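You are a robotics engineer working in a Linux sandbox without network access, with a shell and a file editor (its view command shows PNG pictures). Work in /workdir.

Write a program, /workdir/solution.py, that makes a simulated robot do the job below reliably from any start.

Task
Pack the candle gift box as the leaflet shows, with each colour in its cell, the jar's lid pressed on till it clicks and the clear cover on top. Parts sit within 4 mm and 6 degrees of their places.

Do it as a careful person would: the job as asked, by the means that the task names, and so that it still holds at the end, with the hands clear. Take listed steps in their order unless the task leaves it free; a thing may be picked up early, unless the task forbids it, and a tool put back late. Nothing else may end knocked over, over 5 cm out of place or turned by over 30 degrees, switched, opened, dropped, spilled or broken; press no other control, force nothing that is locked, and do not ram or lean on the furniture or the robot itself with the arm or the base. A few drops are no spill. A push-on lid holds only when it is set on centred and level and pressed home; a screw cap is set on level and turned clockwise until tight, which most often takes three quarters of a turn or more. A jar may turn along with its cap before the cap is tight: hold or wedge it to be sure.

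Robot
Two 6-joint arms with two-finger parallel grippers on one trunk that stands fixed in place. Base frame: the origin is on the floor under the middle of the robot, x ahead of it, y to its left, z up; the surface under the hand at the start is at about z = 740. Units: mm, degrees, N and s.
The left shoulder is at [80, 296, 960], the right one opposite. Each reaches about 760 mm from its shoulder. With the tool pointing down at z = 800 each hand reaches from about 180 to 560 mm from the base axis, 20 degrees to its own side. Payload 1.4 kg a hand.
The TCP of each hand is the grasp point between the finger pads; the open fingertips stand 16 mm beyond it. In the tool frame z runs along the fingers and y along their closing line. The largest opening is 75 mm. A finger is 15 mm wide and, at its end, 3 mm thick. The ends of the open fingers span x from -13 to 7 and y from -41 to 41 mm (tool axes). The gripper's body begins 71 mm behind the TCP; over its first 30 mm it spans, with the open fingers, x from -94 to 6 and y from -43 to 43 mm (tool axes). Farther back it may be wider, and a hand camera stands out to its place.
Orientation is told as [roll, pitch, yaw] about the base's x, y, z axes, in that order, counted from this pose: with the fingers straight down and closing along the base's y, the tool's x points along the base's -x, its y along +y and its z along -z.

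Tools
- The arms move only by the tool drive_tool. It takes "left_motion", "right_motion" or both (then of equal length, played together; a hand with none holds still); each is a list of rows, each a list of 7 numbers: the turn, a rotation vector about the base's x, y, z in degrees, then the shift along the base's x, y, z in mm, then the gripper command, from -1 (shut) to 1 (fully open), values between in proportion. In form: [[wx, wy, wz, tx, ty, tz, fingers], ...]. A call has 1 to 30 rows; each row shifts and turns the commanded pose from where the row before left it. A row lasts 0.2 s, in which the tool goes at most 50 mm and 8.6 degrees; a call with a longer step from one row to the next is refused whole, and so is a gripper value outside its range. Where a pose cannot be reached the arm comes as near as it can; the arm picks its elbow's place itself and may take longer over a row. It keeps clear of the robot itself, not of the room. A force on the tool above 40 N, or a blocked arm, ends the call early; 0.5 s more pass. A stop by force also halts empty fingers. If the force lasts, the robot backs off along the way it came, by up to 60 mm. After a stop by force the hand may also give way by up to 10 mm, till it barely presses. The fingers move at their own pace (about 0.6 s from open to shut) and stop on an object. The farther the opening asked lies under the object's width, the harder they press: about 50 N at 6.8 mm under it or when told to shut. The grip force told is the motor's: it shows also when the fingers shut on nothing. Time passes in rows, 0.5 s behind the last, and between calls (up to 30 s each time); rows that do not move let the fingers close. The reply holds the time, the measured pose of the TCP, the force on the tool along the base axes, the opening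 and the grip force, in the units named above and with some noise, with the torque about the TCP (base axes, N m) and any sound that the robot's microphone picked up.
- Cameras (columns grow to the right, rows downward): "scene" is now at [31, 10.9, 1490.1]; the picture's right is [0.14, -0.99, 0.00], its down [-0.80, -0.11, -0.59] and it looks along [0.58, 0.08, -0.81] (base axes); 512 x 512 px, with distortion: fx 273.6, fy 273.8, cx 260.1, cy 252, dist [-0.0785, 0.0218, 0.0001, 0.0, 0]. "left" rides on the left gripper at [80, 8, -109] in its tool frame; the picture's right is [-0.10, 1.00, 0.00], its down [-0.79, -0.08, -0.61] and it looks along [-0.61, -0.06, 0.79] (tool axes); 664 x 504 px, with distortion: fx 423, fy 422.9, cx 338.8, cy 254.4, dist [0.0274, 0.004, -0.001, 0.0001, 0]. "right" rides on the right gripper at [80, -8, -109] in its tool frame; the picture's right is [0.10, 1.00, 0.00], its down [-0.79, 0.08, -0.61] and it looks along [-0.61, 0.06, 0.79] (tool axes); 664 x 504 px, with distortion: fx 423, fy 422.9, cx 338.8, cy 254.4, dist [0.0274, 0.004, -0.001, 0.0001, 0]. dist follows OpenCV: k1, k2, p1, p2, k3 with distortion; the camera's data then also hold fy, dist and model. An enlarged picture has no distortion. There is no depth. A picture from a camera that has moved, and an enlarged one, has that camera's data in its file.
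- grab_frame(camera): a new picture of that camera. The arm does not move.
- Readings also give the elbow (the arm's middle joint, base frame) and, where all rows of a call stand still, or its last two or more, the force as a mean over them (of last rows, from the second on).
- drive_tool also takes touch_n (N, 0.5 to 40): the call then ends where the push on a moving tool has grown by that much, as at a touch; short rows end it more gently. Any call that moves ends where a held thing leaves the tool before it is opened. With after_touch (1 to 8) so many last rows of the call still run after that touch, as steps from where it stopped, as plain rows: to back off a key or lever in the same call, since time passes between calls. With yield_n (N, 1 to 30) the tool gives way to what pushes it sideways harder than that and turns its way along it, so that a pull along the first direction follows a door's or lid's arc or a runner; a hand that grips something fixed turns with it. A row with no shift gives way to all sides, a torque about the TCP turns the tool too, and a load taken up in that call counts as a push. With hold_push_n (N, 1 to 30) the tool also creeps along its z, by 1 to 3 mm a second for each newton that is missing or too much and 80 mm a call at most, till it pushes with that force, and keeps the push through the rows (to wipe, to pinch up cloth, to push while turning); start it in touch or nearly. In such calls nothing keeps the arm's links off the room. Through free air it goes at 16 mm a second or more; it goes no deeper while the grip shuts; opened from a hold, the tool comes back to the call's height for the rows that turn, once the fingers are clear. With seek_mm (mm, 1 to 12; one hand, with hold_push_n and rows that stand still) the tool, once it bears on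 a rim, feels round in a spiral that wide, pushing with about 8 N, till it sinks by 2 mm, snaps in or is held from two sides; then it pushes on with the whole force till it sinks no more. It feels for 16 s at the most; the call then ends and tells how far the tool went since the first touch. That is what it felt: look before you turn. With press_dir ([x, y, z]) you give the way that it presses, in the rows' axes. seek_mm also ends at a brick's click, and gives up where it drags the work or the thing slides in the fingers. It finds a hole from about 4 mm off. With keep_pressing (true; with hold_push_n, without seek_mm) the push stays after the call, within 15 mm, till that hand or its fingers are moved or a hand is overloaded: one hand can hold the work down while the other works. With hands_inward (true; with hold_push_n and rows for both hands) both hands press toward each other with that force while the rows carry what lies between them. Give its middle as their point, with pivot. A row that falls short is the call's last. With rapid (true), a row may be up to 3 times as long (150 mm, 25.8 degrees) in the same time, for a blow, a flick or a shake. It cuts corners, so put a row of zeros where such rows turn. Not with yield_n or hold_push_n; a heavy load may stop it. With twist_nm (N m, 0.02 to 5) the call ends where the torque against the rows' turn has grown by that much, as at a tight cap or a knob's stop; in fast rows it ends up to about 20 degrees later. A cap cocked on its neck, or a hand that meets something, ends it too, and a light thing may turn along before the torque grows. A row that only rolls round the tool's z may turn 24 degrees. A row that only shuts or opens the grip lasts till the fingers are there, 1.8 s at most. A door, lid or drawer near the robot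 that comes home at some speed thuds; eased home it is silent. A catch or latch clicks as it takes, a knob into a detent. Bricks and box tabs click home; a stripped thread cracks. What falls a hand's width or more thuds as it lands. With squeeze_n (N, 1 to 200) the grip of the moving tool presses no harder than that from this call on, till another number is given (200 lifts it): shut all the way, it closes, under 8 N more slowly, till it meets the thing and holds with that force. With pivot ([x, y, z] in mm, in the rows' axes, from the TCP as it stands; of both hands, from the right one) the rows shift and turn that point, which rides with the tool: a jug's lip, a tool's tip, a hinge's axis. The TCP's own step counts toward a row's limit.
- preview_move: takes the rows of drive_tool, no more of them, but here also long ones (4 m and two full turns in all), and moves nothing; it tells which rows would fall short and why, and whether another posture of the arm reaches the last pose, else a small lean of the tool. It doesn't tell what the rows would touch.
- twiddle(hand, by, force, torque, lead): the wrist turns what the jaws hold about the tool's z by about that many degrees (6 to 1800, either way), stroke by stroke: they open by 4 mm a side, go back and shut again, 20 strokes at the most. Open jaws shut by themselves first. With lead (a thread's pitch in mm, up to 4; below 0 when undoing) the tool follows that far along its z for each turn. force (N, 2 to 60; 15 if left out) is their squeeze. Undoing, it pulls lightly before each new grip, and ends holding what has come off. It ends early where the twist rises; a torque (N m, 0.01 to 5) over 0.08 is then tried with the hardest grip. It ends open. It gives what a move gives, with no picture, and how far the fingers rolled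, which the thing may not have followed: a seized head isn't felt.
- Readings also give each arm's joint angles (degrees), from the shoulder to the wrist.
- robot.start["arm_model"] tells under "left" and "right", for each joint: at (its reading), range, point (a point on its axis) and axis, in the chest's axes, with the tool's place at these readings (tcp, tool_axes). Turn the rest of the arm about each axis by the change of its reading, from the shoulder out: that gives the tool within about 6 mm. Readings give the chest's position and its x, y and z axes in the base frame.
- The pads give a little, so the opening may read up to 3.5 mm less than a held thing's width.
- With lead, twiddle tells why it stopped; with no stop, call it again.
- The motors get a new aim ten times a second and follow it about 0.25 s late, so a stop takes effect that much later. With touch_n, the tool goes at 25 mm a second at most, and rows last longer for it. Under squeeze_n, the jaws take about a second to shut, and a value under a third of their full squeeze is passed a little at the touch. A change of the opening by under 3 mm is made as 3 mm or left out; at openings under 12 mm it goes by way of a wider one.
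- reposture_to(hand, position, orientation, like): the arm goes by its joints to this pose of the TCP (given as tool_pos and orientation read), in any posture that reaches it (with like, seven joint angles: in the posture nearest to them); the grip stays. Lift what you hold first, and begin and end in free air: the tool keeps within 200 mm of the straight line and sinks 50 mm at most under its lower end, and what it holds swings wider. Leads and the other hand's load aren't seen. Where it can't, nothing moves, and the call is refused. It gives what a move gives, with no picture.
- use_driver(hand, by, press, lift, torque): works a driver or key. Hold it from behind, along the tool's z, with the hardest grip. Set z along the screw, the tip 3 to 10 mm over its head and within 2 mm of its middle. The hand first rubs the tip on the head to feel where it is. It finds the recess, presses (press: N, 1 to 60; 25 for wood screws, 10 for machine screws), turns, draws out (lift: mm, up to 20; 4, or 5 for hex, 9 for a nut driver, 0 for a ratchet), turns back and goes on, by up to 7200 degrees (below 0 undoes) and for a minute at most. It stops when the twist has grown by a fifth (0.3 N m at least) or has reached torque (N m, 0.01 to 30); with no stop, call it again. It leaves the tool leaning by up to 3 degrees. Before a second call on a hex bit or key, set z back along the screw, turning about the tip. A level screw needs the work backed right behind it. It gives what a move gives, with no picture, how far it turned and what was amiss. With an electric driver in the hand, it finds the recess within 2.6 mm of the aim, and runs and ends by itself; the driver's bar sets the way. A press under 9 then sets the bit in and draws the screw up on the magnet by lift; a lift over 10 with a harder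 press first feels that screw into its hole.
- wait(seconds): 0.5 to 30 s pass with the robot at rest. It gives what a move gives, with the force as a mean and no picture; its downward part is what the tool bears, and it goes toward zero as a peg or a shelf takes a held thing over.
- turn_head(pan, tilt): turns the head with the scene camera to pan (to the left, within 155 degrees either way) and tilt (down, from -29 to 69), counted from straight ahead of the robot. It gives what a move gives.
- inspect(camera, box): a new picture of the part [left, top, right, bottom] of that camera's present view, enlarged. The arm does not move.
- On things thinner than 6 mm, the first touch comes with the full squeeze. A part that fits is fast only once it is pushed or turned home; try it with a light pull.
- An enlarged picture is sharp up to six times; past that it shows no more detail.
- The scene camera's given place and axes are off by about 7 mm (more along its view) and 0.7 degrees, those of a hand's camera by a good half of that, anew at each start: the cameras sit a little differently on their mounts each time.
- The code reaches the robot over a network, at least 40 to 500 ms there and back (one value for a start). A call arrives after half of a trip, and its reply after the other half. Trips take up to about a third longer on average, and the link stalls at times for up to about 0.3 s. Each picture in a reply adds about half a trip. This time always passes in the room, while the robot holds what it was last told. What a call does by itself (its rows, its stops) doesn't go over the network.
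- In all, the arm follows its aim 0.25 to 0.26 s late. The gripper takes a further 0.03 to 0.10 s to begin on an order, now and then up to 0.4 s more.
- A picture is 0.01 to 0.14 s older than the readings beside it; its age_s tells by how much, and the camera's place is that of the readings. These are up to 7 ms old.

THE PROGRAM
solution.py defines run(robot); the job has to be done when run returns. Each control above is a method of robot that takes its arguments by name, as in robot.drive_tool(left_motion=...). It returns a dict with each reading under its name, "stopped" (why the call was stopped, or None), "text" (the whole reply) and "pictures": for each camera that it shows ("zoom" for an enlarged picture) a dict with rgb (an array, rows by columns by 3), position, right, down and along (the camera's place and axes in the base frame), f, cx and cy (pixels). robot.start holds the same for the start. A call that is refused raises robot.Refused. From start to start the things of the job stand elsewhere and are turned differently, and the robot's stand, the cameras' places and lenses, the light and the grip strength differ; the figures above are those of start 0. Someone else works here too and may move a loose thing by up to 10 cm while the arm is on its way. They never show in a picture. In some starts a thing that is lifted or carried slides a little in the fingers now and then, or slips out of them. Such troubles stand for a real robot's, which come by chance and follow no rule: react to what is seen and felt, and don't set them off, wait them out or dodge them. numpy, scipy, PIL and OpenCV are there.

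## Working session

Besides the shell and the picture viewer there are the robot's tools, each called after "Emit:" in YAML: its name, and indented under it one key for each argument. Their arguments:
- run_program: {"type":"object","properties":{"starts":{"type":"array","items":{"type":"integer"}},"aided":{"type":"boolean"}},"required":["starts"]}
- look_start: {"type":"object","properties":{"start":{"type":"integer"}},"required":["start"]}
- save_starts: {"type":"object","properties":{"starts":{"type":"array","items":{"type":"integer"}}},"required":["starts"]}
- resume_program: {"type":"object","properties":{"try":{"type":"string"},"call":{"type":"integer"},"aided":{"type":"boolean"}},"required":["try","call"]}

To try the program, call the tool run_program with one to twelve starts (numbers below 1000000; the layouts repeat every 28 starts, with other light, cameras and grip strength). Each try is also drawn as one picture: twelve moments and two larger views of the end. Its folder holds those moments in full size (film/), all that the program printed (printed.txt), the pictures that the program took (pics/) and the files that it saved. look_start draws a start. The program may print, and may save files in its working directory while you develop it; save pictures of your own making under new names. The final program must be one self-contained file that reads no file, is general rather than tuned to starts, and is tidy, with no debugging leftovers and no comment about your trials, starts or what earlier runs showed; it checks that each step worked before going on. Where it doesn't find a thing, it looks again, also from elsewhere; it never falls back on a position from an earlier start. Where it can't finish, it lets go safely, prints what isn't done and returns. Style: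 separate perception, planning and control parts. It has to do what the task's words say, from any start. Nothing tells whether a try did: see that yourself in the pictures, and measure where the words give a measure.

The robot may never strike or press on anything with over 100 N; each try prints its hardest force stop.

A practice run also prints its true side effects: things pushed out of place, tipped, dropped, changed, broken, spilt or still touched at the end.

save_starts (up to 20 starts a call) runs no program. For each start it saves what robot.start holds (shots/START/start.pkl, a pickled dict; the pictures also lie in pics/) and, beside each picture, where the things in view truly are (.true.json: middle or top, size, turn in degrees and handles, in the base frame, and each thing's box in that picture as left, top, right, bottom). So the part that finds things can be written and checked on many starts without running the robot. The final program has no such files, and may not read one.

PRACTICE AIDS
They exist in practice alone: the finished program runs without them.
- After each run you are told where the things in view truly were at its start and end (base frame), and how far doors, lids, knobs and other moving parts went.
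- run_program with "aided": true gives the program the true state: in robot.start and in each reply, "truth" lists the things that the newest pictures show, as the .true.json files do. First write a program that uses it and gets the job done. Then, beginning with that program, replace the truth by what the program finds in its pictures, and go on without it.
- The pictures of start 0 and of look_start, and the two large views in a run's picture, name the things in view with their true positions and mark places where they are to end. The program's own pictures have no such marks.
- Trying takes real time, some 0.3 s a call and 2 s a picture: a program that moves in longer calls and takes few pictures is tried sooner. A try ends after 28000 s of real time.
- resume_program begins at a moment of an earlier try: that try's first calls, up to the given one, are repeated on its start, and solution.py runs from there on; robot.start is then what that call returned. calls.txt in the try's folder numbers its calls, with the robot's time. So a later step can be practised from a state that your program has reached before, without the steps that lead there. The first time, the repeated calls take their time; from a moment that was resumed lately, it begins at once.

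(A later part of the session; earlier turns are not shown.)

```bash
cd /workdir; cat src/job.py
```

```text
from work import *

# ---------------------------------------------------------------- planning: the leaflet's steps

Place = namedtuple("Place", "kind colour pose")
BOX_PULL, HARD_REACH = 44.0, 70.0


def leaflet_steps(scene):
    """The places of all parts, step by step; in each step the far ones come first."""
    box, across = scene.box, axis_rot(2, 90)
    centre = box @ pose(None, UP * BOX_FLOOR)
    steps = [[Place(kind, None, box @ at) for at in card_places(kind)] for kind in CARDS]
    if scene.stock["closed jar", None]:
        steps += [[Place("closed jar", None, centre)]]
    else:
        jar = scene.first("jar").pose if scene.first("jar") else centre
        steps += [[Place("jar", None, centre)], [Place("lid", None, pose(box[:3, :3], [*jar[:2, 3], centre[2, 3] + LID_SEAT]))]]
    tulips = [Place("tulip", scene.scheme[cell], box @ pose(across, [*(PITCH * cell), BOX_FLOOR])) for cell in CELLS]
    return steps + [tulips, [Place("cover", None, box @ pose(across, UP * FLANGE_TOP))]]


def distance_to(part, place):
    """How far a part is from a place of its kind, along the table."""
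    same = (part.kind, part.colour) == (place.kind, place.colour)
    return norm(part.middle[:2] - place.pose[:2, 3]) if same else math.inf


def seated(part, place):
    """Whether the part sits well in the place; a lid that has not clicked onto the jar never does."""
    turned = 0 if part.kind in ROUND else abs(wrap(yaw_of(part.pose) - yaw_of(place.pose), 180))
    if part.kind == "cover":
        # The box's walls centre the cover unless it has caught on them, a wall's height up.
        return distance_to(part, place) < 12 and turned < 5 and part.height_over(place.pose, part.pose) < 16
    if distance_to(part, place) > 3.2 or part.kind == "lid":
        return False
    return abs(part.pose[2, 3] - place.pose[2, 3]) < 2.6 and tilt_of(part.pose) < 4 and turned < 3


def unfinished_steps(scene):
    """The steps that are not done, each with those of its places that are not yet filled."""
    steps = leaflet_steps(scene)[-1 if scene.covered else 0:]
    steps = [(step, [place for place in step if not any(seated(part, place) for part in scene.parts)]) for step in steps]
    return [(step, unfilled) for step, unfilled in steps if unfilled]


def next_leg(scene, trackers):
    """The best leg towards an open place, with that place; parts that sit badly in their places come first."""
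    step, unfilled = unfinished_steps(scene)[0]
    loose = [part for part in scene.parts if not any(seated(part, place) for place in step)]
    for place in sorted(unfilled, key=lambda place: all(distance_to(part, place) > 20 for part in loose)):
        there = [part for part in loose if distance_to(part, place) <= 20]
        in_the_way = [part for part in loose if part.kind == place.kind and norm(part.middle[:2] - place.pose[:2, 3]) < 44]
        if in_the_way and not there and place.kind in ROUND:
            there = [part for part in in_the_way if distance_to(part, place) < math.inf]
            if not there:
                continue
        parts = there or [part for part in loose if distance_to(part, place) < math.inf]
        for group in ([p for p in parts if tilt_of(p.pose) < 45], [p for p in parts if tilt_of(p.pose) >= 45]):
            legs = [leg for leg in (Planner(scene, trackers, part).towards(place.pose) for part in group) if leg]
            if legs:
                return min(legs, key=lambda leg: leg.cost), place
    return None, None


def box_pull(scene, trackers):
    """If the far divider's place is out of reach: a leg that draws the box nearer by its wall, or first clears its way."""
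    far = Part("short", scene.box @ card_places("short")[0])
    if any(p.kind in CARDS and scene.in_box(p.middle) for p in scene.parts):
        return None
    if min(Planner(scene, trackers, far).costs(hand, far.pose).min() for hand in trackers) < HARD_REACH:
        return None
    by = -scene.box[:3, 0] * BOX_PULL
    way = Block(scene.box, (-FLANGE[0] - BOX_PULL, -FLANGE[1], 0), (0, FLANGE[1], 100))
    for part in scene.parts:
        if part.kind not in CARDS and way.distance(apply(part.pose, skin_of(part))).min() < 8:
            planner = Planner(scene, trackers, part)
            spots = [spot for spot in planner.spots() if way.distance(apply(spot, skin_of(part))).min() > 25]
            return planner.by_way_of(spots, lambda spot, rough: 0.0)
    wall = Part("short", scene.box @ pose(axis_rot(2, 90), (-BOX_IN[0] - CARD_HALF, 0, BOX_FLOOR)))
    return Planner(scene, trackers, wall).leg(wall.pose, shifted(wall.pose, by), turn=False)


# ---------------------------------------------------------------- the job

HEAD_POSES = [(0, 55), (0, 49), (10, 58), (-10, 58)]
# How many moves in a row may pass without a further place being filled.
PATIENCE = 9


class Job:
    def __init__(self, robot):
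        self.robot, self.scene = robot, Scene(robot)
        self.arms = {hand: Worker(robot, hand, self.scene) for hand in HANDS}
        self.trackers = {hand: arm.tracker for hand, arm in self.arms.items()}
        self.setbacks = (Trouble, NotFound, robot.Refused)
        DEV.arms, DEV.scene = self.arms, self.scene  # DEV

    def look_round(self, wider=False):
        for arm in self.arms.values():
            arm.park()
        DEV.tag = "survey"  # DEV
        self.scene.survey(wider)
        DEV.report()  # DEV

    def look_closer(self):
        """Searches for missing parts from above, with the hands' cameras."""
        DEV.tag = "closer"  # DEV
        self.scene.views = [view for arm in self.arms.values() for view in arm.overlook()]
        self.scene.search()
        DEV.report()  # DEV

    def find_furniture(self):
        for pan, tilt in HEAD_POSES:
            self.robot.turn_head(pan=pan, tilt=tilt)
            try:
                self.scene.anchor()
                self.scene.find_leaflet()
                return self.scene.read_leaflet()
            except NotFound:
                if (pan, tilt) == HEAD_POSES[-1]:
                    raise

    def prepare(self):
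        for arm in self.arms.values():
            arm.reset_aim()
            arm.park()
        self.find_furniture()
        self.look_round()

    def carry(self, leg, goal):
        arm, part = self.arms[leg.hand], leg.part
        for _ in range(3):
            log("LEG %.0f" % arm.reply["clock"], part.name, leg.hand, "cost %.0f" % leg.cost, part.middle, "->", leg.drop[:3, 3], leg.pick[:3, 2])
            DEV.tag = part.kind + "_pick"  # DEV
            grasp = inv(part.pose) @ leg.pick
            if arm.approach(leg):
                break
            leg = Planner(self.scene, {leg.hand: arm.tracker}, part).towards(goal)
            if leg is None:
                raise Trouble("there is no grasp on the %s" % part.name)
        else:
            raise Trouble("the %s cannot be measured" % part.name)
        arm.pick(part, grasp, leg.drop)
        DEV.tag = part.kind + "_place"  # DEV
        arm.place()

    def put_down(self, arm, at_goal=True):
        """Sets down what a hand still holds: at its goal if that may yet work, else on a free spot."""
        load, planner = arm.load, Planner(self.scene, self.trackers, arm.load.part)
        load.attempts += 1
        DEV.tag = load.part.kind + "_again"  # DEV
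        choices = [[arm.goal]] * (at_goal and load.attempts < 3) + [planner.spots(), [load.origin]]
        if tilt_of(load.origin) > 45:
            choices.append(planner.lying_spots(load.origin))
        for places in choices:
            place = planner.put_down(arm.hand, load.held, places)
            if place is not None:
                arm.aim_at(place)
                return arm.place()
        if load.part.kind in CARDS and at_goal:
            load.attempts = 1
            arm.level_card()
            return arm.place()
        raise Trouble("there is no place for the %s" % load.part.name)

    def advance(self):
        """Makes the next move."""
        for arm in self.arms.values():
            if not arm.calibrated:
                DEV.tag = "cal"  # DEV
                arm.calibrate()
            if arm.load:
                return self.put_down(arm)
        leg = box_pull(self.scene, self.trackers)
        if leg:
            DEV.tag = "pull"  # DEV
            return self.carry(leg, leg.drop) if leg.part in self.scene.parts else self.arms[leg.hand].drag_box(leg)
        for look_again in (lambda: None, lambda: self.look_round(True), self.look_closer):
            look_again()
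            leg, place = next_leg(self.scene, self.trackers)
            if leg:
                return self.carry(leg, place.pose)
        raise Trouble("the part for the next place cannot be found or reached")

    def attempt(self, action, *arguments):
        """Does the action, and gives the setback that it met, if any."""
        try:
            action(*arguments)
        except self.setbacks as setback:
            log("TROUBLE", setback)
            return setback
        return None

    def places_left(self):
        return [place for _, unfilled in unfinished_steps(self.scene) for place in unfilled]

    def work(self):
        self.prepare()
        fewest, in_vain, setback = math.inf, 0, None
        while self.places_left() or any(arm.load for arm in self.arms.values()):
            left = len(self.places_left())
            fewest, in_vain = min(fewest, left), 0 if left < fewest else in_vain + 1
            if in_vain > PATIENCE:
                raise setback or Trouble("the parts do not stay in their places")
            setback = self.attempt(self.advance)
            for arm in self.arms.values() if setback else ():
                self.attempt(arm.back_off)
            if self.attempt(self.look_round):
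                self.look_round()

    def clear_hands(self):
        """Sets down whatever is still held and takes both hands away."""
        for arm in self.arms.values():
            self.attempt(arm.back_off)
            if arm.load:
                self.attempt(self.put_down, arm, False)
            if arm.load:
                self.attempt(arm.give_up_load)
            self.attempt(arm.park)


def run(robot):
    job = Job(robot)
    setback = job.attempt(job.work)
    job.clear_hands()
    if setback is None:
        print("The gift box is packed.")
    elif job.scene.scheme is None:
        print("Nothing is packed: %s." % setback)
    else:
        print("Stopped: %s." % setback)
        print("Not in place:", ", ".join(Part(kind, at, colour).name for kind, colour, at in job.places_left()))
    DEV.finish()  # DEV
```

```bash
cd /workdir; cat src/plan.py
```

```text
from scene import *

# ---------------------------------------------------------------- planning: room to move

PARK = np.array([-24.0, -22.0, 80.0, 64.0, 95.0, 3.0])
FAR = 40.0


class Block:
    def __init__(self, frame, low, high):
        low, high = np.asarray(low, float), np.asarray(high, float)
        middle = frame @ pose(None, (low + high) / 2)
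        self.back, self.half = inv(middle), (high - low) / 2
        self.middle, self.extent = middle[:3, 3], np.abs(middle[:3, :3]) @ self.half

    def excess(self, local):
        return np.abs(local) - self.half

    def distance(self, points):
        over = self.excess(apply(self.back, points))
        return np.sqrt((np.maximum(over, 0) ** 2).sum(-1)) + np.minimum(over.max(-1), 0)


class Drum(Block):
    """A round thing that widens evenly from its foot to its top."""

    def __init__(self, frame, foot, top, height):
        super().__init__(frame, (-top, -top, 0), (top, top, height))
        self.foot, self.top = foot, top

    def excess(self, local):
        radius = np.interp(local[..., 2], [-self.half[2], self.half[2]], [self.foot, self.top])
        return np.stack([np.hypot(local[..., 0], local[..., 1]) - radius, np.abs(local[..., 2]) - self.half[2]], -1)


def solids_of(part, place=None):
    place = part.pose if place is None else place
    if part.kind in ROUND:
        return [Drum(place, 17 if part.kind == "tulip" else 23, part.size[0], part.size[2])]
    body = [Block(place, part.size * (-1, -1, 0), part.size)]
    return body + [Block(place, (-37, -10, 72), (37, 10, KNOT_TOP))] * (part.kind == "cover")


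def obstacles_in(scene, skip=None):
    """The furniture, the robot's trunk and shelf, and all parts but one."""
    base = np.eye(4)
    found = [Block(base, (150, -900, 700), (1200, 900, TABLE_Z)), Block(base, (-100, -100, 0), (85, 100, 1500)),
             Block(base, (-100, -460, 820), (170, 460, 882)),
             Block(scene.board, (*-BOARD_HALF, TABLE_Z - BOARD_Z), (*BOARD_HALF, 0)),
             Block(scene.board, (-500, 650, -10), (600, 700, 700)),
             Block(scene.leaflet, (-8, -LEAFLET_HALF, -30), (LEAFLET_HEIGHT, LEAFLET_HALF, 4))]
    found += [Block(scene.board, (x - 5, 96, 0), (x + 5, 215, 13)) for x in (-30, 100)]
    found += [Block(scene.box, *block) for block in box_blocks()]
    return found + [solid for part in scene.parts if part is not skip for solid in solids_of(part)]


def shell_points(low, high, spacing):
    """Points on the faces of a block."""
    axes = [np.linspace(a, b, max(2, math.ceil((b - a) / spacing) + 1)) for a, b in zip(low, high)]
    grid = np.stack(np.meshgrid(*axes), -1).reshape(-1, 3)
    return grid[((grid == low) | (grid == high)).any(1)]


def skin_of(part):
    """Points on a part, in its own frame."""
    if part.kind in ROUND:
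        return np.vstack([part.corners(), [0, 0, 0]])
    return shell_points(part.size * (-1, -1, 0), part.size, 12 if part.kind in CARDS else 24)


def finger_hull(opening):
    """Points (x, y, z, padding) on the fingers, in the tool frame."""
    levels = [-55.0, -41.0, -28.0, -15.0, -3.0, 6.0, FINGER_TIP]
    rows = []
    for z in (FINGER_TIP, 11, 6, 1, -4, -10, -16, -24, -32, -42, -55):
        back = np.interp(z, levels, [-68, -57, -45, -33, -20.6, -13.6, -4.5])
        thick = np.interp(z, levels, [24, 20, 14, 8.6, 6, 4.4, 3])
        for x in np.linspace(back, FINGER_FRONT, 3 if z > 0 else 4):
            rows += [[x, sign * (opening / 2 + y), z, 0] for sign in (1, -1) for y in (0, thick)]
    return np.array(rows, float)


def body_hull():
    """The same for the gripper's body, the wrist and the camera on its stalk."""
    rows = [[*point, 7] for point in shell_points((-92, -46, -100), (4, 46, -70), 24) if point[2] > -80 or point[0] % 96 == 4]
    rows += [[-44, 0, -130, 52], [-44, 0, -170, 52]] + [[x, 0, -128, 16] for x in (20, 40, 60)]
    return np.array(rows + [[87, y, -118, 25] for y in (-8, 8)], float)


def hand_hull(opening, load=()):
    return np.vstack([finger_hull(opening), body_hull()] + [[*point, 0] for point in load])


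def clearance(tools, hull, obstacles):
    """The least distance between the hull at each pose and any obstacle, up to FAR."""
    tools = np.asarray(tools).reshape(-1, 4, 4)
    points = (hull[:, :3] @ tools[:, :3, :3].transpose(0, 2, 1) + tools[:, None, :3, 3]).reshape(-1, 3)
    pads = np.tile(hull[:, 3], len(tools))
    least, reach = np.full(len(points), FAR), pads + FAR
    x, y, z = np.ascontiguousarray(points.T)
    for obstacle in obstacles if len(tools) else ():
        near = np.flatnonzero(z - reach < obstacle.middle[2] + obstacle.extent[2])
        for axis, values in enumerate((x, y)):
            near = near[np.abs(values[near] - obstacle.middle[axis]) - reach[near] < obstacle.extent[axis]]
        least[near] = np.minimum(least[near], obstacle.distance(points[near]) - pads[near])
    return least.reshape(len(tools), len(hull)).min(1)


def raised(tracker, q, height, inward=0.0):
    """Readings that put the tool higher and nearer to the shoulder, as far as the joints allow."""
    tool = tracker.tool(q)
    back = unit((arm_root(tracker.hand) - tool[:3, 3]) * [1, 1, 0])
    lifted = tracker.solve(shifted(tool, UP * height + back * inward))[0]
    return np.clip(lifted, JOINT_LOW + 2, JOINT_HIGH - 2) if height or inward else q


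def route(tracker, start, goal, hull, obstacles):
    """A path of readings over the obstacles, and how far it falls short of the wanted room."""
    ends = tracker.tool(np.array([start, goal]))
    room = clearance(ends, hull, obstacles)
    level = ends[:, 2, 3].max()
    best = None
    for height, inward in ((None, 0), (0, 0), (25, 0), (50, 0), (80, 0), (120, 20), (120, 80), (180, 60)):
        stops = [start, goal]
        if height is not None:
            stops[1:1] = [raised(tracker, q, level + height - t[2, 3], inward) for q, t in zip(stops, ends)]
        path = np.vstack([np.linspace(a, b, 2 + int(np.abs(b - a).max() / 2))[1:] for a, b in zip(stops, stops[1:])])
        tools = tracker.tool(path)
        away = np.array([[norm(g[3:]) + 2 * norm(g[:3]) for g in (gap(t, end) for end in ends)] for t in tools])
        wanted = np.minimum((room - 1 + 0.25 * away).min(1), 28)
        lack = float((wanted - clearance(tools, hull, obstacles)).max())
        if best is None or lack < best[1] - 1:
            best = path, lack
        if lack <= 0:
            break
    return best


# ---------------------------------------------------------------- planning: grasps and transfers

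# How deep the fingers reach, what they read on the part, their squeeze, their openings to let go and
# to approach, the height from which the part is brought down, and roughly its mass.
Grip = namedtuple("Grip", "depth width squeeze release approach hover mass")
GRIPS = {"short": Grip(15, 2.2, 200, 14, 22, 48, 0.01), "long": Grip(15, 2.2, 200, 14, 22, 48, 0.01),
         "jar": Grip(15, 45.6, 40, 55, 70, 46, 0.1), "lid": Grip(7.5, 45, 200, 55, 70, 32, 0.01),
         "closed jar": Grip(20, 45.6, 40, 55, 70, 46, 0.11), "tulip": Grip(17, 42, 35, 53, 68, 46, 0.08), "cover": Grip(13, 19.2, 200, 33, 45, 66, 0.06)}
# One pick and place: the tool's pose at the pick, and the part's pose at the end.
Leg = namedtuple("Leg", "cost hand part pick drop")
EXTRA_LEG, NEVER = 22.0, 1e4
PAD = np.array([[x, 0, z] for z in np.linspace(-20, FINGER_TIP, 37)
                for x in np.linspace(np.interp(z, [-28, -15, -3, 6, FINGER_TIP], [-45, -33, -20.6, -13.6, -4.5]), FINGER_FRONT, 9)])


def top_grasp(lean, top, depth):
    """The tool pose at which the pads reach that deep below a point, centred on it."""
    rot = tool_rot(0, lean)
    pad = PAD @ rot.T
    low = pad[:, 2].min()
    return pose(rot, np.subtract(top, [pad[pad[:, 2] < low + depth, 0].mean(), 0, low + depth]))


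def turns_of(part):
    """The turns about its axis after which a part looks the same."""
    return np.array([pose(axis_rot(2, yaw)) for yaw in range(0, 360, 10 if part.kind in ROUND else 180)])


def grasps_of(part, lying=False):
    """Tool poses in the part's frame, by variant and by turn about the part's axis, and each variant's cost."""
    depth, top = GRIPS[part.kind].depth, KNOT_TOP if part.kind == "cover" else part.size[2]
    leans = (-55, -48, -40, -30, -20, -10, 0, 10, 18, 25, 31, 37, 43, 49, 55)
    offsets = (-64, -48, -14, 0, 14, 48, 64) if part.kind == "short" else range(-60, 61, 15) if part.kind == "long" else (0,)
    offsets, per_mm = ((-4, 0, 4), 1.0) if tilt_of(part.pose) > 45 else (offsets, 0.08)
    variants = [(top_grasp(lean, (offset, 0, top), depth), per_mm * abs(offset) + lean ** 2 / (100 if part.kind == "lid" else 250))
                for lean in leans for offset in offsets]
    if lying:
        rots = [tool_rot(0, sign * lean) for sign in (1, -1) for lean in (65, 75, 85, 95, 105, 115, 122, 128, 133, 138)]
        variants = [(pose(rot, UP * height - rot @ (0, 0, 9)), (38 - height) / 2) for rot in rots for height in (38, 28)]
    return np.array([turns_of(part) @ grasp for grasp, _ in variants]), np.array([cost for _, cost in variants])


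def phase_of(part, place):
    """The turn about a tilted round part's axis that brings its y axis level."""
    return math.degrees(math.atan2(place[2, 1], place[2, 0])) if part.kind in ROUND and tilt_of(place) > 3 else 0.0


class Planner:
    """Chooses hand, grasp and, where one pick is not enough, a spot to set a part down on the way."""

    def __init__(self, scene, trackers, part):
        self.scene, self.trackers, self.part = scene, trackers, part
        self.obstacles = obstacles_in(scene, part)
        self.grasps, self.extra = grasps_of(part)
        self.opening = GRIPS[part.kind].release + 2
        self.tables, self.least_room = {}, 1.0

    def costs(self, hand, place, rough=False):
        """What each grasp costs with the part at this place; rough costs leave the obstacles out."""
        key = hand, place.tobytes(), rough, len(self.grasps)
        if key in self.tables:
            return self.tables[key]
        tools = place @ self.grasps
        if rough:
            q, room = self.trackers[hand].solve(tools)
            above = tools.copy()
            above[..., 2, 3] += GRIPS[self.part.kind].hover
            room = np.minimum(room, self.trackers[hand].solve(above)[1] + 2)
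            sideways = np.degrees(np.arcsin(np.abs(tools[..., 2, 1])))
            cost = 30 * np.exp(-np.maximum(room, 0) / 8) + 0.02 * np.abs(q[..., 5]) + 0.05 * np.abs(q[..., 4] - 90) + 0.5 * sideways
            cost = cost + self.extra[:, None] + NEVER * ((room < self.least_room + 2) | (tools[..., 2, 2] > -0.45) | (sideways > 20))
        else:
            cost = self.costs(hand, place, True).copy()
            able = cost < NEVER
            fingers = clearance(tools[able], finger_hull(self.opening), self.obstacles)
            body = clearance(tools[able], body_hull(), self.obstacles + solids_of(self.part, place))
            cost[able] += 25 * np.exp(-np.maximum(fingers, 0) / 3) + 25 * np.exp(-np.maximum(body, 0) / 7)
            cost[able] += NEVER * (np.minimum(fingers, body) < self.least_room)
        self.tables[key] = cost
        return cost

    def leg(self, start, end, rough=False, lobes=False, turn=True):
        """The cheapest single pick that takes the part from one pose to another, or to its like."""
        spin = pose(axis_rot(2, phase_of(self.part, start)))
        count = self.grasps.shape[1]
        apart = np.subtract.outer(np.arange(count), np.arange(count))
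        pairing = 25.0 * lobes * (apart % 6 != 0) + NEVER * (not turn) * (apart != 0)
        best = None
        for hand in self.trackers:
            if self.costs(hand, start @ spin, True).min() + self.costs(hand, end @ spin, True).min() > NEVER:
                continue
            total = self.costs(hand, start @ spin, rough)[:, :, None] + self.costs(hand, end @ spin, rough)[:, None] + pairing
            v, i, j = np.unravel_index(total.argmin(), total.shape)
            if total[v, i, j] < (best.cost if best else NEVER):
                pick = start @ spin @ self.grasps[v, i]
                best = Leg(total[v, i, j], hand, self.part, pick, end @ spin @ self.grasps[v, j] @ inv(pick) @ start)
        return best

    def holding(self, held):
        """Plans from now on with the one grasp that the hand has, at each turn of the part about its axis."""
        self.grasps, self.extra, self.tables = (turns_of(self.part) @ inv(held))[None], np.zeros(1), {}
        self.least_room = -2.5

    def allows(self, held, place):
        self.holding(held)
        return all(self.costs(hand, place)[0, 0] < NEVER for hand in self.trackers)

    def put_down(self, hand, held, places):
        """The best pose at any of these places for a part that is already in the hand, or None."""
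        self.holding(held)
        options = [(cost, place @ turn) for place in places for cost, turn in zip(self.costs(hand, place)[0], turns_of(self.part))]
        cost, place = min(options, key=lambda option: option[0], default=(NEVER, None))
        return place if cost < NEVER else None

    def spots(self):
        """Free places on the board where the part can stand."""
        if self.part.kind in CARDS:
            return []
        if self.part.kind == "cover":
            places = [pose(axis_rot(2, yaw), (x, y, 0)) for x in (-30, 20) for y in (-300, -250, 325) for yaw in range(0, 180, 30)]
        else:
            places = [pose(None, (x, y, 0)) for x in (-112, -60, 0, 60) for y in range(-390, 400, 30)]
        places = np.array([self.scene.board @ place for place in places])
        hull = np.array([[*point, 0] for point in skin_of(self.part)])
        above = [o for o in self.obstacles if o.middle[2] + o.extent[2] > BOARD_Z + 1]
        free = clearance(places, hull, above) > (8 if self.part.kind == "cover" else 16)
        held_up = [min(self.scene.board_depth(p)[0] for p in apply(place, self.part.corners())) > 0 for place in places]
        return list(places[free & held_up])

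    def lying_spots(self, lying):
        """Free places at which a tulip can lie as at that pose, with any heading."""
        height = lying[2, 3] - self.scene.ground(apply(lying, UP * self.part.size[2] / 2)) + BOARD_Z
        return [pose(turn, [*(spot[:2, 3] - turn[:2, 2] * self.part.size[2] / 2), height])
                for spot in self.spots()[::3] for turn in axis_rot(2, np.arange(0, 360, 30)) @ lying[:3, :3]]

    def by_way_of(self, spots, cost_on, turn=True, count=10):
        """The best first leg to one of the spots; cost_on(spot, rough) is the cost from there on."""
        def trip(spot, rough):
            first = self.leg(self.part.pose, spot, rough, turn=turn)
            if first is None:
                return Leg(NEVER, *[None] * 4)
            way = 0.015 * norm((spot - self.part.pose)[:3, 3]) + 0.05 * max(0, -SIDE[first.hand] * spot[1, 3])
            return first._replace(cost=first.cost + EXTRA_LEG + cost_on(spot, rough) + way)

        best = None
        for tried, (bound, i) in enumerate(sorted((trip(spot, True).cost, i) for i, spot in enumerate(spots))):
            if bound >= (best.cost if best else NEVER) or tried >= (count if best else 6 * count):
                break
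            leg = trip(spots[i], False)
            best = leg if leg.cost < (best.cost if best else NEVER) else best
        return best

    def towards(self, goal):
        """The next leg on the part's way to its goal, or None."""
        def cost_of(leg):
            return leg.cost if leg else NEVER

        part = self.part
        if tilt_of(part.pose) > 45:
            return self.by_way_of(self.spots(), lambda spot, rough: 0.0) or self.turn_lying()
        direct = None
        if part.kind != "lid" or tilt_of(part.pose) < 3 and self.scene.board_depth(part.middle)[0] > 0:
            direct = self.leg(part.pose, goal, lobes=part.kind == "tulip")
        if direct and direct.cost < EXTRA_LEG + 25:
            return direct
        detour = self.by_way_of(self.spots(), lambda spot, rough: min(cost_of(self.leg(spot, goal, rough)), 500))
        return min(direct, detour, key=cost_of)

    def turn_lying(self):
        """A leg that lays a toppled part down again with a heading from which it can be stood up."""
        upright, stands = Planner(self.scene, self.trackers, self.part), self.spots()[::9]
        self.grasps, self.extra = grasps_of(self.part, lying=True)

        def cost_on(spot, rough):
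            legs = [upright.leg(spot, stand, rough) for stand in stands]
            return min([leg.cost for leg in legs if leg] + [NEVER])
        return self.by_way_of(self.lying_spots(self.part.pose), cost_on, turn=False)
```

```bash
cd /workdir; cat src/scene.py
```

```text
from track import *

# ---------------------------------------------------------------- perception: finding the things on the table

# The ranges of hue, saturation and value of each colour, once the board's mat is made neutral.
TINTS = {"orange": (12, 42, 0.50, 1, 0.3, 9), "green": (80, 145, 0.27, 1, 0.13, 9), "blue": (190, 228, 0.25, 1, 0.13, 9),
         "pink": (318, 358, 0.27, 0.5, 0.25, 9), "purple": (240, 305, 0.11, 1, 0.13, 9), "wood": (12, 36, 0.26, 0.6, 0.15, 0.72),
         "crimson": (325, 365, 0.48, 1, 0.13, 9)}
ENOUGH = {"short": 0.42, "long": 0.42, "jar": 0.55, "lid": 0.55, "closed jar": 0.40, "tulip": 0.46, "cover": 0.25}
STOCK = {("short", None): 2, ("long", None): 2, ("jar", None): 1, ("lid", None): 1, ("closed jar", None): 0, ("cover", None): 1,
         **{("tulip", colour): 2 for colour in WAX}}
CELLS = [(i, j) for i in (1, 0, -1) for j in (1, 0, -1) if i or j]
# The leaflet's view from above, on the sheet, and the weights that bring out each of its inks.
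SCHEME_MIDDLE, SCHEME_HALF, SCHEME_PITCH = np.array([[64.6, -151.2, 0], [48.5, 45.7, 0], [29.4, 27.5, 0]])
INKS = {"orange": (0.8, 0.4, -1.2), "green": (-0.7, 1.2, -0.5), "blue": (-1, 0, 1), "pink": (0.5, -1, 0.5)}
LYING_TILT, LYING_HEIGHT = 84.0, 19.6
RIBBON = np.array([[x, 0, 72 + 12 * (abs(x) < 36)] for x in range(-90, 91, 6)], float)


class NotFound(Exception):
    """Something that the job needs is not in the pictures."""

    def __str__(self):
        return "%s cannot be found" % self.args


def flat(place, x):
    """The pose turned about z and shifted along the table."""
    return nudged(place, [0, 0, x[0], x[1], x[2], 0])


def grid_of(xs, ys, z):
    return np.stack(np.meshgrid(xs, ys, [z], indexing="ij"), -1)[:, :, 0]


def peaks(image, least, apart):
    rows, columns = np.nonzero((image > least) & (image >= cv2.dilate(image, np.ones((2 * int(apart) + 1,) * 2))))
    found = []
    for pixel in np.stack([columns, rows], 1)[np.argsort(-image[rows, columns])]:
        if all(norm(pixel - other) > apart for other in found):
            found.append(pixel)
    return found


def fit_part(part, view, starts, spread, model=None, reaches=(7, 4, 2.5, 2)):
    """Fits the part from each of these poses; gives (merit, pose, fit), the best first."""
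    results = []
    for start in starts:
        edges = model(start) if model else part.edges
        sight = Sight(view, edges, lambda x: inv(view.camera) @ part.nudged(start, x))
        fit = fit_edges([sight], np.zeros(6), spread, reaches)
        fit.share *= min(1.0, sight.seen / 0.5)
        results.append((fit.share - 0.002 * fit.surprise, part.nudged(start, fit.x), fit))
    return sorted(results, key=lambda result: -result[0])


def own_spread(place, spread):
    """The covariance of a pose whose turns and shifts spread that much about its own axes."""
    axes = np.kron(np.eye(2), place[:3, :3])
    return axes @ np.diag(np.square(spread)) @ axes.T


def spins(place, angles=(0, 20, 40)):
    return [place @ pose(axis_rot(2, angle)) for angle in angles]


class Scene:
    """What lies where, as the head camera shows it. The box, as first seen, anchors all poses."""

    def __init__(self, robot):
        self.robot = robot
        self.error = np.zeros(6)
        self.balance = np.ones(3, np.float32)
        self.wide = self.box = self.board = self.leaflet = self.scheme = None
        self.views, self.parts = [], []
        self.lifted, self.stock = None, dict(STOCK)

    def look(self, centre=None, half=0):
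        """The whole view, or that many pixels to each side of a point, enlarged."""
        window = None
        if centre is not None:
            pixel = np.clip(self.wide.pixels_of(centre), half, [self.wide.width - half, self.wide.height - half])
            window = np.r_[pixel - half, pixel + half].round()
        view = take_picture(self.robot, "scene", window)
        view.camera = nudged(view.told, self.error)
        if centre is None:
            self.wide = view
        return view

    def tint(self, colours, name):
        low, high = np.reshape(TINTS[name], (3, 2)).T
        hsv = cv2.cvtColor(colours * self.balance, cv2.COLOR_RGB2HSV)
        hsv[..., 0] = (hsv[..., 0] - low[0]) % 360 + low[0]
        return ((hsv >= low) & (hsv <= high)).all(-1).astype(np.float32)

    # The furniture of the job: box, board and leaflet.

    def spot_box(self):
        """The middle of the pink square in the whole view."""
        points = grid_of(np.arange(100, 950, 4.0), np.arange(-560, 560, 4.0), BOARD_Z + 20)
        colours = sample(self.wide.soft, self.wide.pixels_of(points))
        pink = np.clip((colours[..., 0] - colours[..., 1]) / (colours[..., 0] + 0.1), 0, 0.14)
        merit = cv2.blur(pink, (49, 47)) - 0.8 * cv2.blur(pink, (69, 67))
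        return points[np.unravel_index(merit.argmax(), merit.shape)] * [1, 1, 0] + UP * BOARD_Z

    def box_model(self):
        screens = self.screens()
        return lambda eye: box_edges(eye, screens)

    def anchor(self):
        """Finds the box, and with it how the head camera truly sits."""
        self.error = np.zeros(6)
        self.look()
        guess = pose(None, self.spot_box())
        view = self.look(guess[:3, 3], 52)
        sight = Sight(view, box_edges, lambda x: inv(nudged(view.told, x[:6])) @ flat(guess, x[6:]))
        fits = []
        for yaw in (0, 7, -7, 14, -14):
            start = np.r_[np.zeros(6), yaw, 0, 0]
            for turn in best_shifts(sight, start, 60, 2, (-2, 0, 2)):
                pixel = view.project(exp_rot(turn) @ apply(inv(view.told), guess[:3, 3]))
                start[7:] = (view.on_level(pixel, BOARD_Z) - guess[:3, 3])[:2]
                fits.append(fit_edges([sight], start, [0.7] * 3 + [7] * 3 + [5, 60, 60], (14, 10, 6, 4, 2.5, 2, 2)))
            best = max(fits, key=lambda f: f.score, default=None)
            if best and best.share > 0.55:
                break
        if best is None or best.share < 0.45:
            raise NotFound("the box")
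        self.error, self.box = best.x[:6], flat(guess, best.x[6:])
        self.wide.camera = nudged(self.wide.told, self.error)
        self.find_board()

    def find_board(self):
        guess = self.box @ pose(None, (-35, 25, 0))
        views = [self.look(apply(guess, (0, y, 0)), 85) for y in (-290, 290)]
        sights = [Sight(v, board_edges, lambda x, v=v: inv(v.camera) @ flat(guess, x)) for v in views]
        fit = fit_edges(sights, np.zeros(3), [5, 60, 60], (10, 6, 3, 2))
        for turn in best_shifts(sights[0], np.zeros(3), 110, 4, (-8, -4, 0, 4, 8)) if fit.share < 0.45 else []:
            seen = apply(guess, (0, -290, 0))
            pixel = views[0].project(exp_rot(turn) @ apply(inv(views[0].camera), seen))
            start = np.r_[0, (views[0].on_level(pixel, BOARD_Z) - seen)[:2]]
            fit = max(fit, fit_edges(sights, start, [5, 60, 60], (30, 20, 10, 6, 3, 2)), key=lambda f: f.score)
        if fit.share < 0.3:
            raise NotFound("the board")
        self.board = flat(guess, fit.x)
        points = apply(self.board, grid_of(np.linspace(-135, 135, 15), np.linspace(-420, 420, 40), 0))
        colours = sample(self.wide.soft, self.wide.pixels_of(points)).reshape(-1, 3)
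        self.grey = np.median(colours[saturation(colours) < 0.2], 0)
        self.balance = (np.array([0.60, 0.62, 0.65]) / self.grey).astype(np.float32)

    def find_leaflet(self):
        """Locates the leaflet behind the board and reads its view from above."""
        guess = self.board @ pose(axis_rot(1, -LEAFLET_SLOPE), (230, -25, TABLE_Z + 2 - BOARD_Z))
        view = self.look(apply(guess, (140, 0, 0)), 85)
        grey = view.soft.mean(2)
        dark = cv2.GaussianBlur(np.minimum(cv2.morphologyEx(grey, cv2.MORPH_BLACKHAT, np.ones((7, 7))), 0.12), (0, 0), 1.5)
        lines = leaflet_edges(None).rows[::3, :3]
        shifts = grid_of(np.arange(-60, 61, 3.0), np.arange(-90, 91, 3.0), 0).reshape(-1, 1, 3)
        found = []
        for yaw in np.arange(-15, 15.1, 1.0):
            merit = sample(dark, view.pixels_of(apply(flat(guess, (yaw, 0, 0)), lines) + shifts)).mean(1)
            found.append((merit.max(), yaw, *shifts[merit.argmax(), 0, :2]))
        start = flat(guess, max(found)[1:])
        sight = Sight(view, leaflet_edges, lambda x: inv(view.camera) @ nudged(start, x))
        fit = fit_edges([sight], np.zeros(6), [0.5, 1, 2, 5, 5, 1], (5, 3, 2))
        if fit.share < 0.4:
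            raise NotFound("the leaflet")
        self.leaflet = nudged(start, fit.x)

    def read_leaflet(self):
        """Reads the colour of each cell from the leaflet's view from above."""
        view = self.look(apply(self.leaflet, SCHEME_MIDDLE), 43)

        def colours_at(points):
            return sample(view.soft, view.pixels_of(apply(self.leaflet, points))) * self.balance

        side = np.linspace(-1, 1, 21)
        border = np.array([[*point, 0] for s in side for point in ((s, 1), (s, -1), (1, s), (-1, s))])
        middles = grid_of(np.arange(-14, 14.1), np.arange(-14, 14.1), 0).reshape(-1, 1, 3) + SCHEME_MIDDLE
        outside, inside = (colours_at(middles + border * (SCHEME_HALF + by))[..., 1].mean(1) for by in (1.5, -1.5))
        middle = middles[(outside - inside).argmax(), 0]
        ring = np.vstack([axis_rot(2, np.arange(0, 360, 10))[:, :, 0] * radius for radius in (6.5, 7.5, 8.5)])
        colours = colours_at(np.array([middle + SCHEME_PITCH * (*cell, 0) + ring for cell in CELLS]))
        likeness = np.percentile((colours / colours.mean(2, keepdims=True)) @ np.array(list(INKS.values())).T, 75, axis=1)
        scheme = {CELLS[i]: colour for colour, column in zip(INKS, likeness.T) for i in np.argsort(-column)[:2]}
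        if (outside - inside).max() < 0.2 or len(scheme) < len(CELLS):
            raise NotFound("the leaflet's colours")
        self.scheme = scheme

    def follow_box(self, view, search=True):
        """Measures the box again, since it is loose, and takes its contents along; tells whether it was found."""
        sight = Sight(view, self.box_model(), lambda x: inv(view.camera) @ flat(self.box, x))
        fit = fit_edges([sight], np.zeros(3), [3, 20, 20], (8, 4, 2.5, 2))
        for yaw in (0, 12, -12, 24, -24) if search else ():
            for turn in best_shifts(sight, np.r_[yaw, 0, 0], 70, 3, (-4, 0, 4)) if fit.share < 0.45 else []:
                pixel = view.project(exp_rot(turn) @ apply(inv(view.camera), self.box[:3, 3]))
                start = np.r_[yaw, (view.on_level(pixel, BOARD_Z) - self.box[:3, 3])[:2]]
                fit = max(fit, fit_edges([sight], start, [20, 60, 60], (20, 12, 8, 4, 2.5, 2)), key=lambda f: f.score)
        log("   box", view.name, "score %.0f share %.2f" % (fit.score, fit.share), fit.x)
        if fit.share < 0.33 or fit.score < 30:
            return False
        self.move_box(flat(self.box, fit.x))
        return True

    def move_box(self, place):
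        for part in self.parts:
            if self.in_box(part.middle):
                part.pose = place @ inv(self.box) @ part.pose
        self.box = place

    # The loose parts.

    def in_box(self, point, margin=0.0):
        return bool((np.abs(apply(inv(self.box), point)[:2]) < BOX_OUT + margin).all())

    def board_depth(self, point):
        """How far a point lies inside the board's edge, and the way out over the nearest edge."""
        local = apply(inv(self.board), point)[:2]
        room = BOARD_HALF - np.abs(local)
        axis = int(room.argmin())
        return room[axis], self.board[:3, axis] * np.sign(local[axis])

    def ground(self, point):
        if self.in_box(point):
            return BOARD_Z + BOX_FLOOR
        return BOARD_Z if self.board_depth(point)[0] > 0 else TABLE_Z

    def on_table(self, point):
        x, y, _ = apply(inv(self.board), point)
        return -215 < x < 560 and -640 < y < 620

    def before_leaflet(self, view, pixel):
        """Whether this pixel shows the leaflet."""
        eye, ray = apply(inv(self.leaflet), view.camera[:3, 3]), (inv(self.leaflet) @ view.camera)[:3, :3] @ view.rays(pixel)
        x, y, _ = eye - ray * eye[2] / ray[2]
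        return 0 < x < LEAFLET_HEIGHT and abs(y) < LEAFLET_HALF

    def screens(self, skip=None):
        """Blocks in the box's frame for the parts in and round it."""
        return [p.screen(self.box) for p in self.parts if p is not skip and p.kind != "cover" and self.in_box(p.middle, 60)]

    def visible(self, part):
        """The part's edges at a pose, without those that the box and its neighbours hide."""
        def model(place):
            blocks = box_blocks()[1:] + self.screens(part) if self.in_box(place[:3, 3], 40) else []
            if part.kind in ROUND:
                blocks = [b for b in blocks if not (np.abs(apply(inv(self.box), place[:3, 3]) - np.mean(b, 0))[:2] < 12).all()
                          or part.kind == "jar"]
            into, in_cell = inv(self.box) @ place, part.kind == "tulip" and self.in_box(place[:3, 3]) and tilt_of(place) < 45

            def edges(eye):
                whole = flower_edges(eye, part.colour) if in_cell and norm(eye) > 450 else part.edges(eye)
                return whole.without_hidden(eye, blocks, into)
            return edges
        return model

    def best_view(self, point):
        """The sharpest picture that shows the point well inside its frame."""
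        def merit(view):
            pixel = view.pixels_of(point)
            room = min(pixel.min(), view.width - pixel.max()) / view.focal[0] * norm(point - view.camera[:3, 3])
            return min(room, 60) + 1e-3 * view.focal[0]
        return max(self.views, key=merit)

    def misfit(self, part, view, place):
        """What speaks against the part being at this pose: a ribbon that does not show, or no ground under a round part."""
        if part.kind == "cover":
            ribbon = apply(place, RIBBON[np.abs(RIBBON[:, 0]) > 40])
            return 0.3 * (1 - self.tint(sample(view.soft, view.pixels_of(ribbon))[None], "crimson").mean())
        if part.kind in CARDS or self.in_box(place[:3, 3]):
            return 0.0
        points = apply(place, part.corners())
        depth = (BOARD_HALF - np.abs(apply(inv(self.board), points)[:, :2])).min(1)
        over_board, over_table = np.maximum(points[:, 2] - BOARD_Z, -depth).min(), points[:, 2].min() - TABLE_Z
        hanging = min(over_table, max(over_board, -self.board_depth(place[:3, 3])[0]))
        return 0.04 * max(0.0, -over_board - 2.5, -over_table - 2.5, hanging - 2.5)

    def measure(self, part, trials, margin=0.03):
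        """Tries (poses, spread) in turn till one fits well; a later one has to fit better by the margin."""
        best = None
        for starts, spread in trials:
            starts = starts() if callable(starts) else starts
            if not starts:
                continue
            view = self.best_view(apply(starts[0], UP * part.size[2] / 2))
            results = fit_part(part, view, starts, spread, self.visible(part))
            result = max(((merit - self.misfit(part, view, place), place, fit) for merit, place, fit in results), key=lambda r: r[0])
            if best is None or result[0] > best[0] + margin:
                best = result
            if best[0] > ENOUGH[part.kind] + {"tulip": 0.2, "cover": 0.45}.get(part.kind, 0.35):
                break
        if best is None or best[0] < ENOUGH[part.kind]:
            return False
        part.share = best[0]  # DEV
        part.pose = best[1]
        return True

    def round_trials(self, part, view, pixel):
        """The ways in which a round part that shows at this pixel may stand, lean or lie."""
        height = {"tulip": 31.0, "jar": 41.0, "lid": 14.0, "closed jar": 56.0}[part.kind]
        ground = self.ground(view.on_level(pixel, BOARD_Z + height))
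        mark = view.on_level(pixel, ground + height)
        turns = (0, 20, 40) if part.kind == "tulip" else (0,)
        trials = [(spins(pose(None, mark - UP * height), turns), [0.4, 0.4, 20, 8, 8, 0.7])]
        depth, out = self.board_depth(mark)
        if -45 < depth < 20:
            other = BOARD_Z + TABLE_Z - ground
            trials.append((spins(pose(None, view.on_level(pixel, other + height) - UP * height), turns), trials[0][1]))
            mark = view.on_level(pixel, TABLE_Z + 4 + height)
            leaning = [pose(exp_rot(np.cross(UP, out) * tilt), mark) @ pose(None, -UP * height) for tilt in (7, 15, 23, 30)]
            trials.append((leaning if part.kind != "tulip" else spins(leaning[1]), [4, 4, 20, 8, 8, 2]))
        if part.kind == "lid" and self.in_box(mark):
            trials.append(([pose(None, view.on_level(pixel, ground + 58) - UP * height)], [8, 8, 1, 6, 6, 4]))
        if part.kind == "tulip":
            lying = view.on_level(pixel, ground + LYING_HEIGHT)
            trials.append((lambda: self.lying_starts(part, view, lying), [5, 5, 8, 5, 5, 2.5 if abs(depth) < 40 else 0.5]))
        return trials

    def lying_starts(self, part, view, mark):
        starts = [pose(axis_rot(2, heading) @ axis_rot(1, LYING_TILT), mark) @ pose(None, -UP * 24) for heading in range(0, 360, 30)]
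        ranked = fit_part(part, view, starts, [2, 2, 20, 8, 8, 2], lambda _: lambda eye: wax_edges(eye, part.colour), (7, 4, 2.5))
        return [s for _, place, _ in ranked[:3] for s in spins(place, (0, 15, 30, 45))]

    def missing(self, kind, colour=None):
        return self.stock[kind, colour] - sum((p.kind, p.colour) == (kind, colour) for p in self.parts + [self.lifted] if p)

    def lift(self, part):
        self.parts.remove(part)
        self.lifted = part

    def set_down(self, part, place):
        part.pose = place
        self.parts.append(part)

    def close_jar(self):
        """From now on the jar and the lifted lid are one part; gives that part."""
        jar = self.first("jar")
        self.parts.remove(jar)
        self.stock.update({("jar", None): 0, ("lid", None): 0, ("closed jar", None): 1})
        self.lifted = Part("closed jar", jar.pose)
        return self.lifted

    def first(self, kind):
        return next((part for part in self.parts if part.kind == kind), None)

    @property
    def covered(self):
        return any(p.kind == "cover" and self.in_box(p.middle) for p in self.parts)

    def hidden(self, part):
        """Whether the part is out of sight: under the cover, under the lid or, as a seated divider, between the tulips."""
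        if part.kind in CARDS and self.in_box(part.middle) and part.pose[2, 3] < BOARD_Z + BOX_FLOOR + 2.6:
            return self.covered or any(p.kind == "tulip" and self.in_box(p.middle) for p in self.parts)
        lidded = part.kind == "jar" and any(p.kind == "lid" and norm((p.pose - part.pose)[:2, 3]) < 12 for p in self.parts)
        return lidded or self.covered and part.kind != "cover"

    def explained(self, view, pixel):
        """Whether a known round part covers this pixel."""
        return any(cv2.pointPolygonTest(cv2.convexHull(view.pixels_of(apply(p.pose, p.corners() * [0.8, 0.8, 0.75])).astype(np.float32)),
                                        (float(pixel[0]), float(pixel[1])), False) > 0 for p in self.parts if p.kind in ROUND)

    def search_round(self):
        """Looks for missing candles and the lid at patches of their colours."""
        for kind, colour, tint in [("jar", None, "purple")] + [("tulip", c, c) for c in WAX] + [("lid", None, "wood"), ("closed jar", None, "wood")]:
            spots = []
            for view in self.views if self.missing(kind, colour) > 0 else []:
                scale = view.scale_at(BOARD_Z)
                patches = cv2.GaussianBlur(self.tint(view.soft, tint), (0, 0), 9 * scale)
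                patches -= 0.9 * cv2.GaussianBlur(patches, (0, 0), 30 * scale)
                spots += [(patches[pixel[1], pixel[0]], view, pixel) for pixel in peaks(patches, 0.2, 18 * scale)]
            tried = 0
            for _, view, pixel in sorted(spots, key=lambda spot: -spot[0]):
                mark = view.on_level(pixel, BOARD_Z + 25)
                if not self.on_table(mark) or self.before_leaflet(view, pixel) or self.explained(view, pixel):
                    continue
                part, tried = Part(kind, None, colour), tried + 1
                if self.measure(part, self.round_trials(part, view, pixel)) and self.stands_alone(part):
                    self.parts.append(part)
                if self.missing(kind, colour) < 1 or tried > 10:
                    break

    def stands_alone(self, part):
        return all(norm(part.middle - other.middle) > 24 for other in self.parts if other.kind in ROUND and other is not part)

    def search_cards(self):
        """Looks for missing dividers in the rack and at their places in the box."""
        for kind in CARDS:
            for place in [self.board @ pose(None, at) for at in RACK[kind]] + [self.box @ at for at in card_places(kind)]:
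                taken = any(p.kind in CARDS and norm((p.pose - place)[:2, 3]) < 12 for p in self.parts)
                card = Part(kind, place)
                if self.missing(kind) > 0 and not taken and self.confirm(card):
                    self.parts.append(card)

    def search_cover(self):
        """Finds the cover by its ribbon, whose bow is the widest crimson patch."""
        for view in self.views:
            if self.missing("cover") < 1:
                return
            scale = view.scale_at(BOARD_Z)
            crimson = self.tint(view.soft, "crimson")
            near = cv2.GaussianBlur(crimson, (0, 0), 2.5 * scale)
            trim = cover_edges(UP * 500).rows
            points = np.vstack([RIBBON, trim[trim[:, 9] == TRIM][::4, :3]])
            for pixel in peaks(cv2.GaussianBlur(crimson, (0, 0), 14 * scale), 0.2, 50 * scale)[:3]:
                mark = view.on_level(pixel, BOARD_Z + 80)
                if not self.on_table(mark) or self.before_leaflet(view, pixel):
                    continue
                shifts = grid_of(np.arange(-30, 31, 3.0), np.arange(-30, 31, 3.0), -80).reshape(-1, 1, 3) + mark
                found = []
                for yaw in range(0, 180, 3):
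                    merit = sample(near, view.pixels_of(points @ axis_rot(2, yaw).T + shifts)).mean(1)
                    found.append((merit.max(), yaw, shifts[merit.argmax(), 0]))
                starts = [pose(axis_rot(2, yaw), at) for _, yaw, at in sorted(found, key=lambda f: -f[0])[:3]]
                cover = Part("cover", None)
                if self.missing("cover") and self.measure(cover, [(starts, [2.5, 2.5, 4, 6, 6, 3])]) and self.confirm(cover):
                    self.parts.append(cover)

    def confirm(self, part):
        """Measures a known part again where it is thought to be."""
        if part.kind in CARDS and not self.in_box(part.middle):
            return self.measure(part, [([part.pose], [0.5, 0.5, 0.5, 1.2, 1.2, 1.5])])
        if part.kind in CARDS:
            home = min((self.box @ at for at in card_places(part.kind)), key=lambda place: norm((place - part.pose)[:2, 3]))
            raised = [part.pose] + [shifted(home, UP * z) for z in (6, 12, 18, 26, 33)]
            return self.measure(part, [([home], own_spread(home, (0.5, 0.2, 0.3, 0.7, 0.7, 0.3))),
                                       (raised, own_spread(home, (0.5, 4, 1, 0.8, 2, 4)))], 0.12)
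        ground, free = self.ground(part.middle), [3, 3, 5, 4, 4, 2]
        level = pose(axis_rot(2, yaw_of(part.pose)), (*part.pose[:2, 3], ground))
        if part.kind == "cover" and self.in_box(part.middle):
            home = self.box @ pose(axis_rot(2, 90), UP * FLANGE_TOP)
            return self.measure(part, [([home], [0.05, 1, 1, 2, 2, 0.05]), ([part.pose], free)], 0.15)
        if tilt_of(part.pose) > 2.5 or abs(part.pose[2, 3] - ground) > (5 if part.kind == "cover" else 3):
            return self.measure(part, [([part.pose], [1, 1, 3, 3, 3, 0.2]), ([part.pose], free)], 0.06)
        if part.kind == "cover":
            return self.measure(part, [([level], [0.05, 0.05, 4, 5, 5, 0.05]), ([part.pose], free)])
        spread = [0.4, 0.4, 20, 5, 5, 0.5]
        return self.measure(part, [([level], spread), (spins(level, (20, 40) if part.kind == "tulip" else ()), spread),
                                   ([level], [8, 8, 20, 5, 5, 3])], 0.1 if self.in_box(part.middle) else 0.03)

    def survey(self, wider=False):
        """New pictures of the table; brings the box and all parts up to date."""
        view = self.look(apply(self.box, (-45, 0, 20)), 62)
        if not self.follow_box(view):
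            self.look()
            self.move_box(pose(self.board[:3, :3], self.spot_box()))
            view = self.look(apply(self.box, (-45, 0, 20)), 62)
            if not self.follow_box(view):
                raise NotFound("the box")
        spots = [(10, -380), (10, 330)] + [(330, -420), (330, 400), (-120, -420), (-120, 450)] * wider
        self.views = [view] + [self.look(apply(self.board, (x, y, 20)), 88) for x, y in spots]
        for part in sorted(self.parts, key=lambda p: p.kind not in ("cover", "lid")):
            if not self.hidden(part) and not self.confirm(part):
                self.parts.remove(part)
        self.search()

    def search(self):
        """Looks for all missing parts in the present pictures."""
        self.search_cards()
        self.search_cover()
        self.search_round()
```

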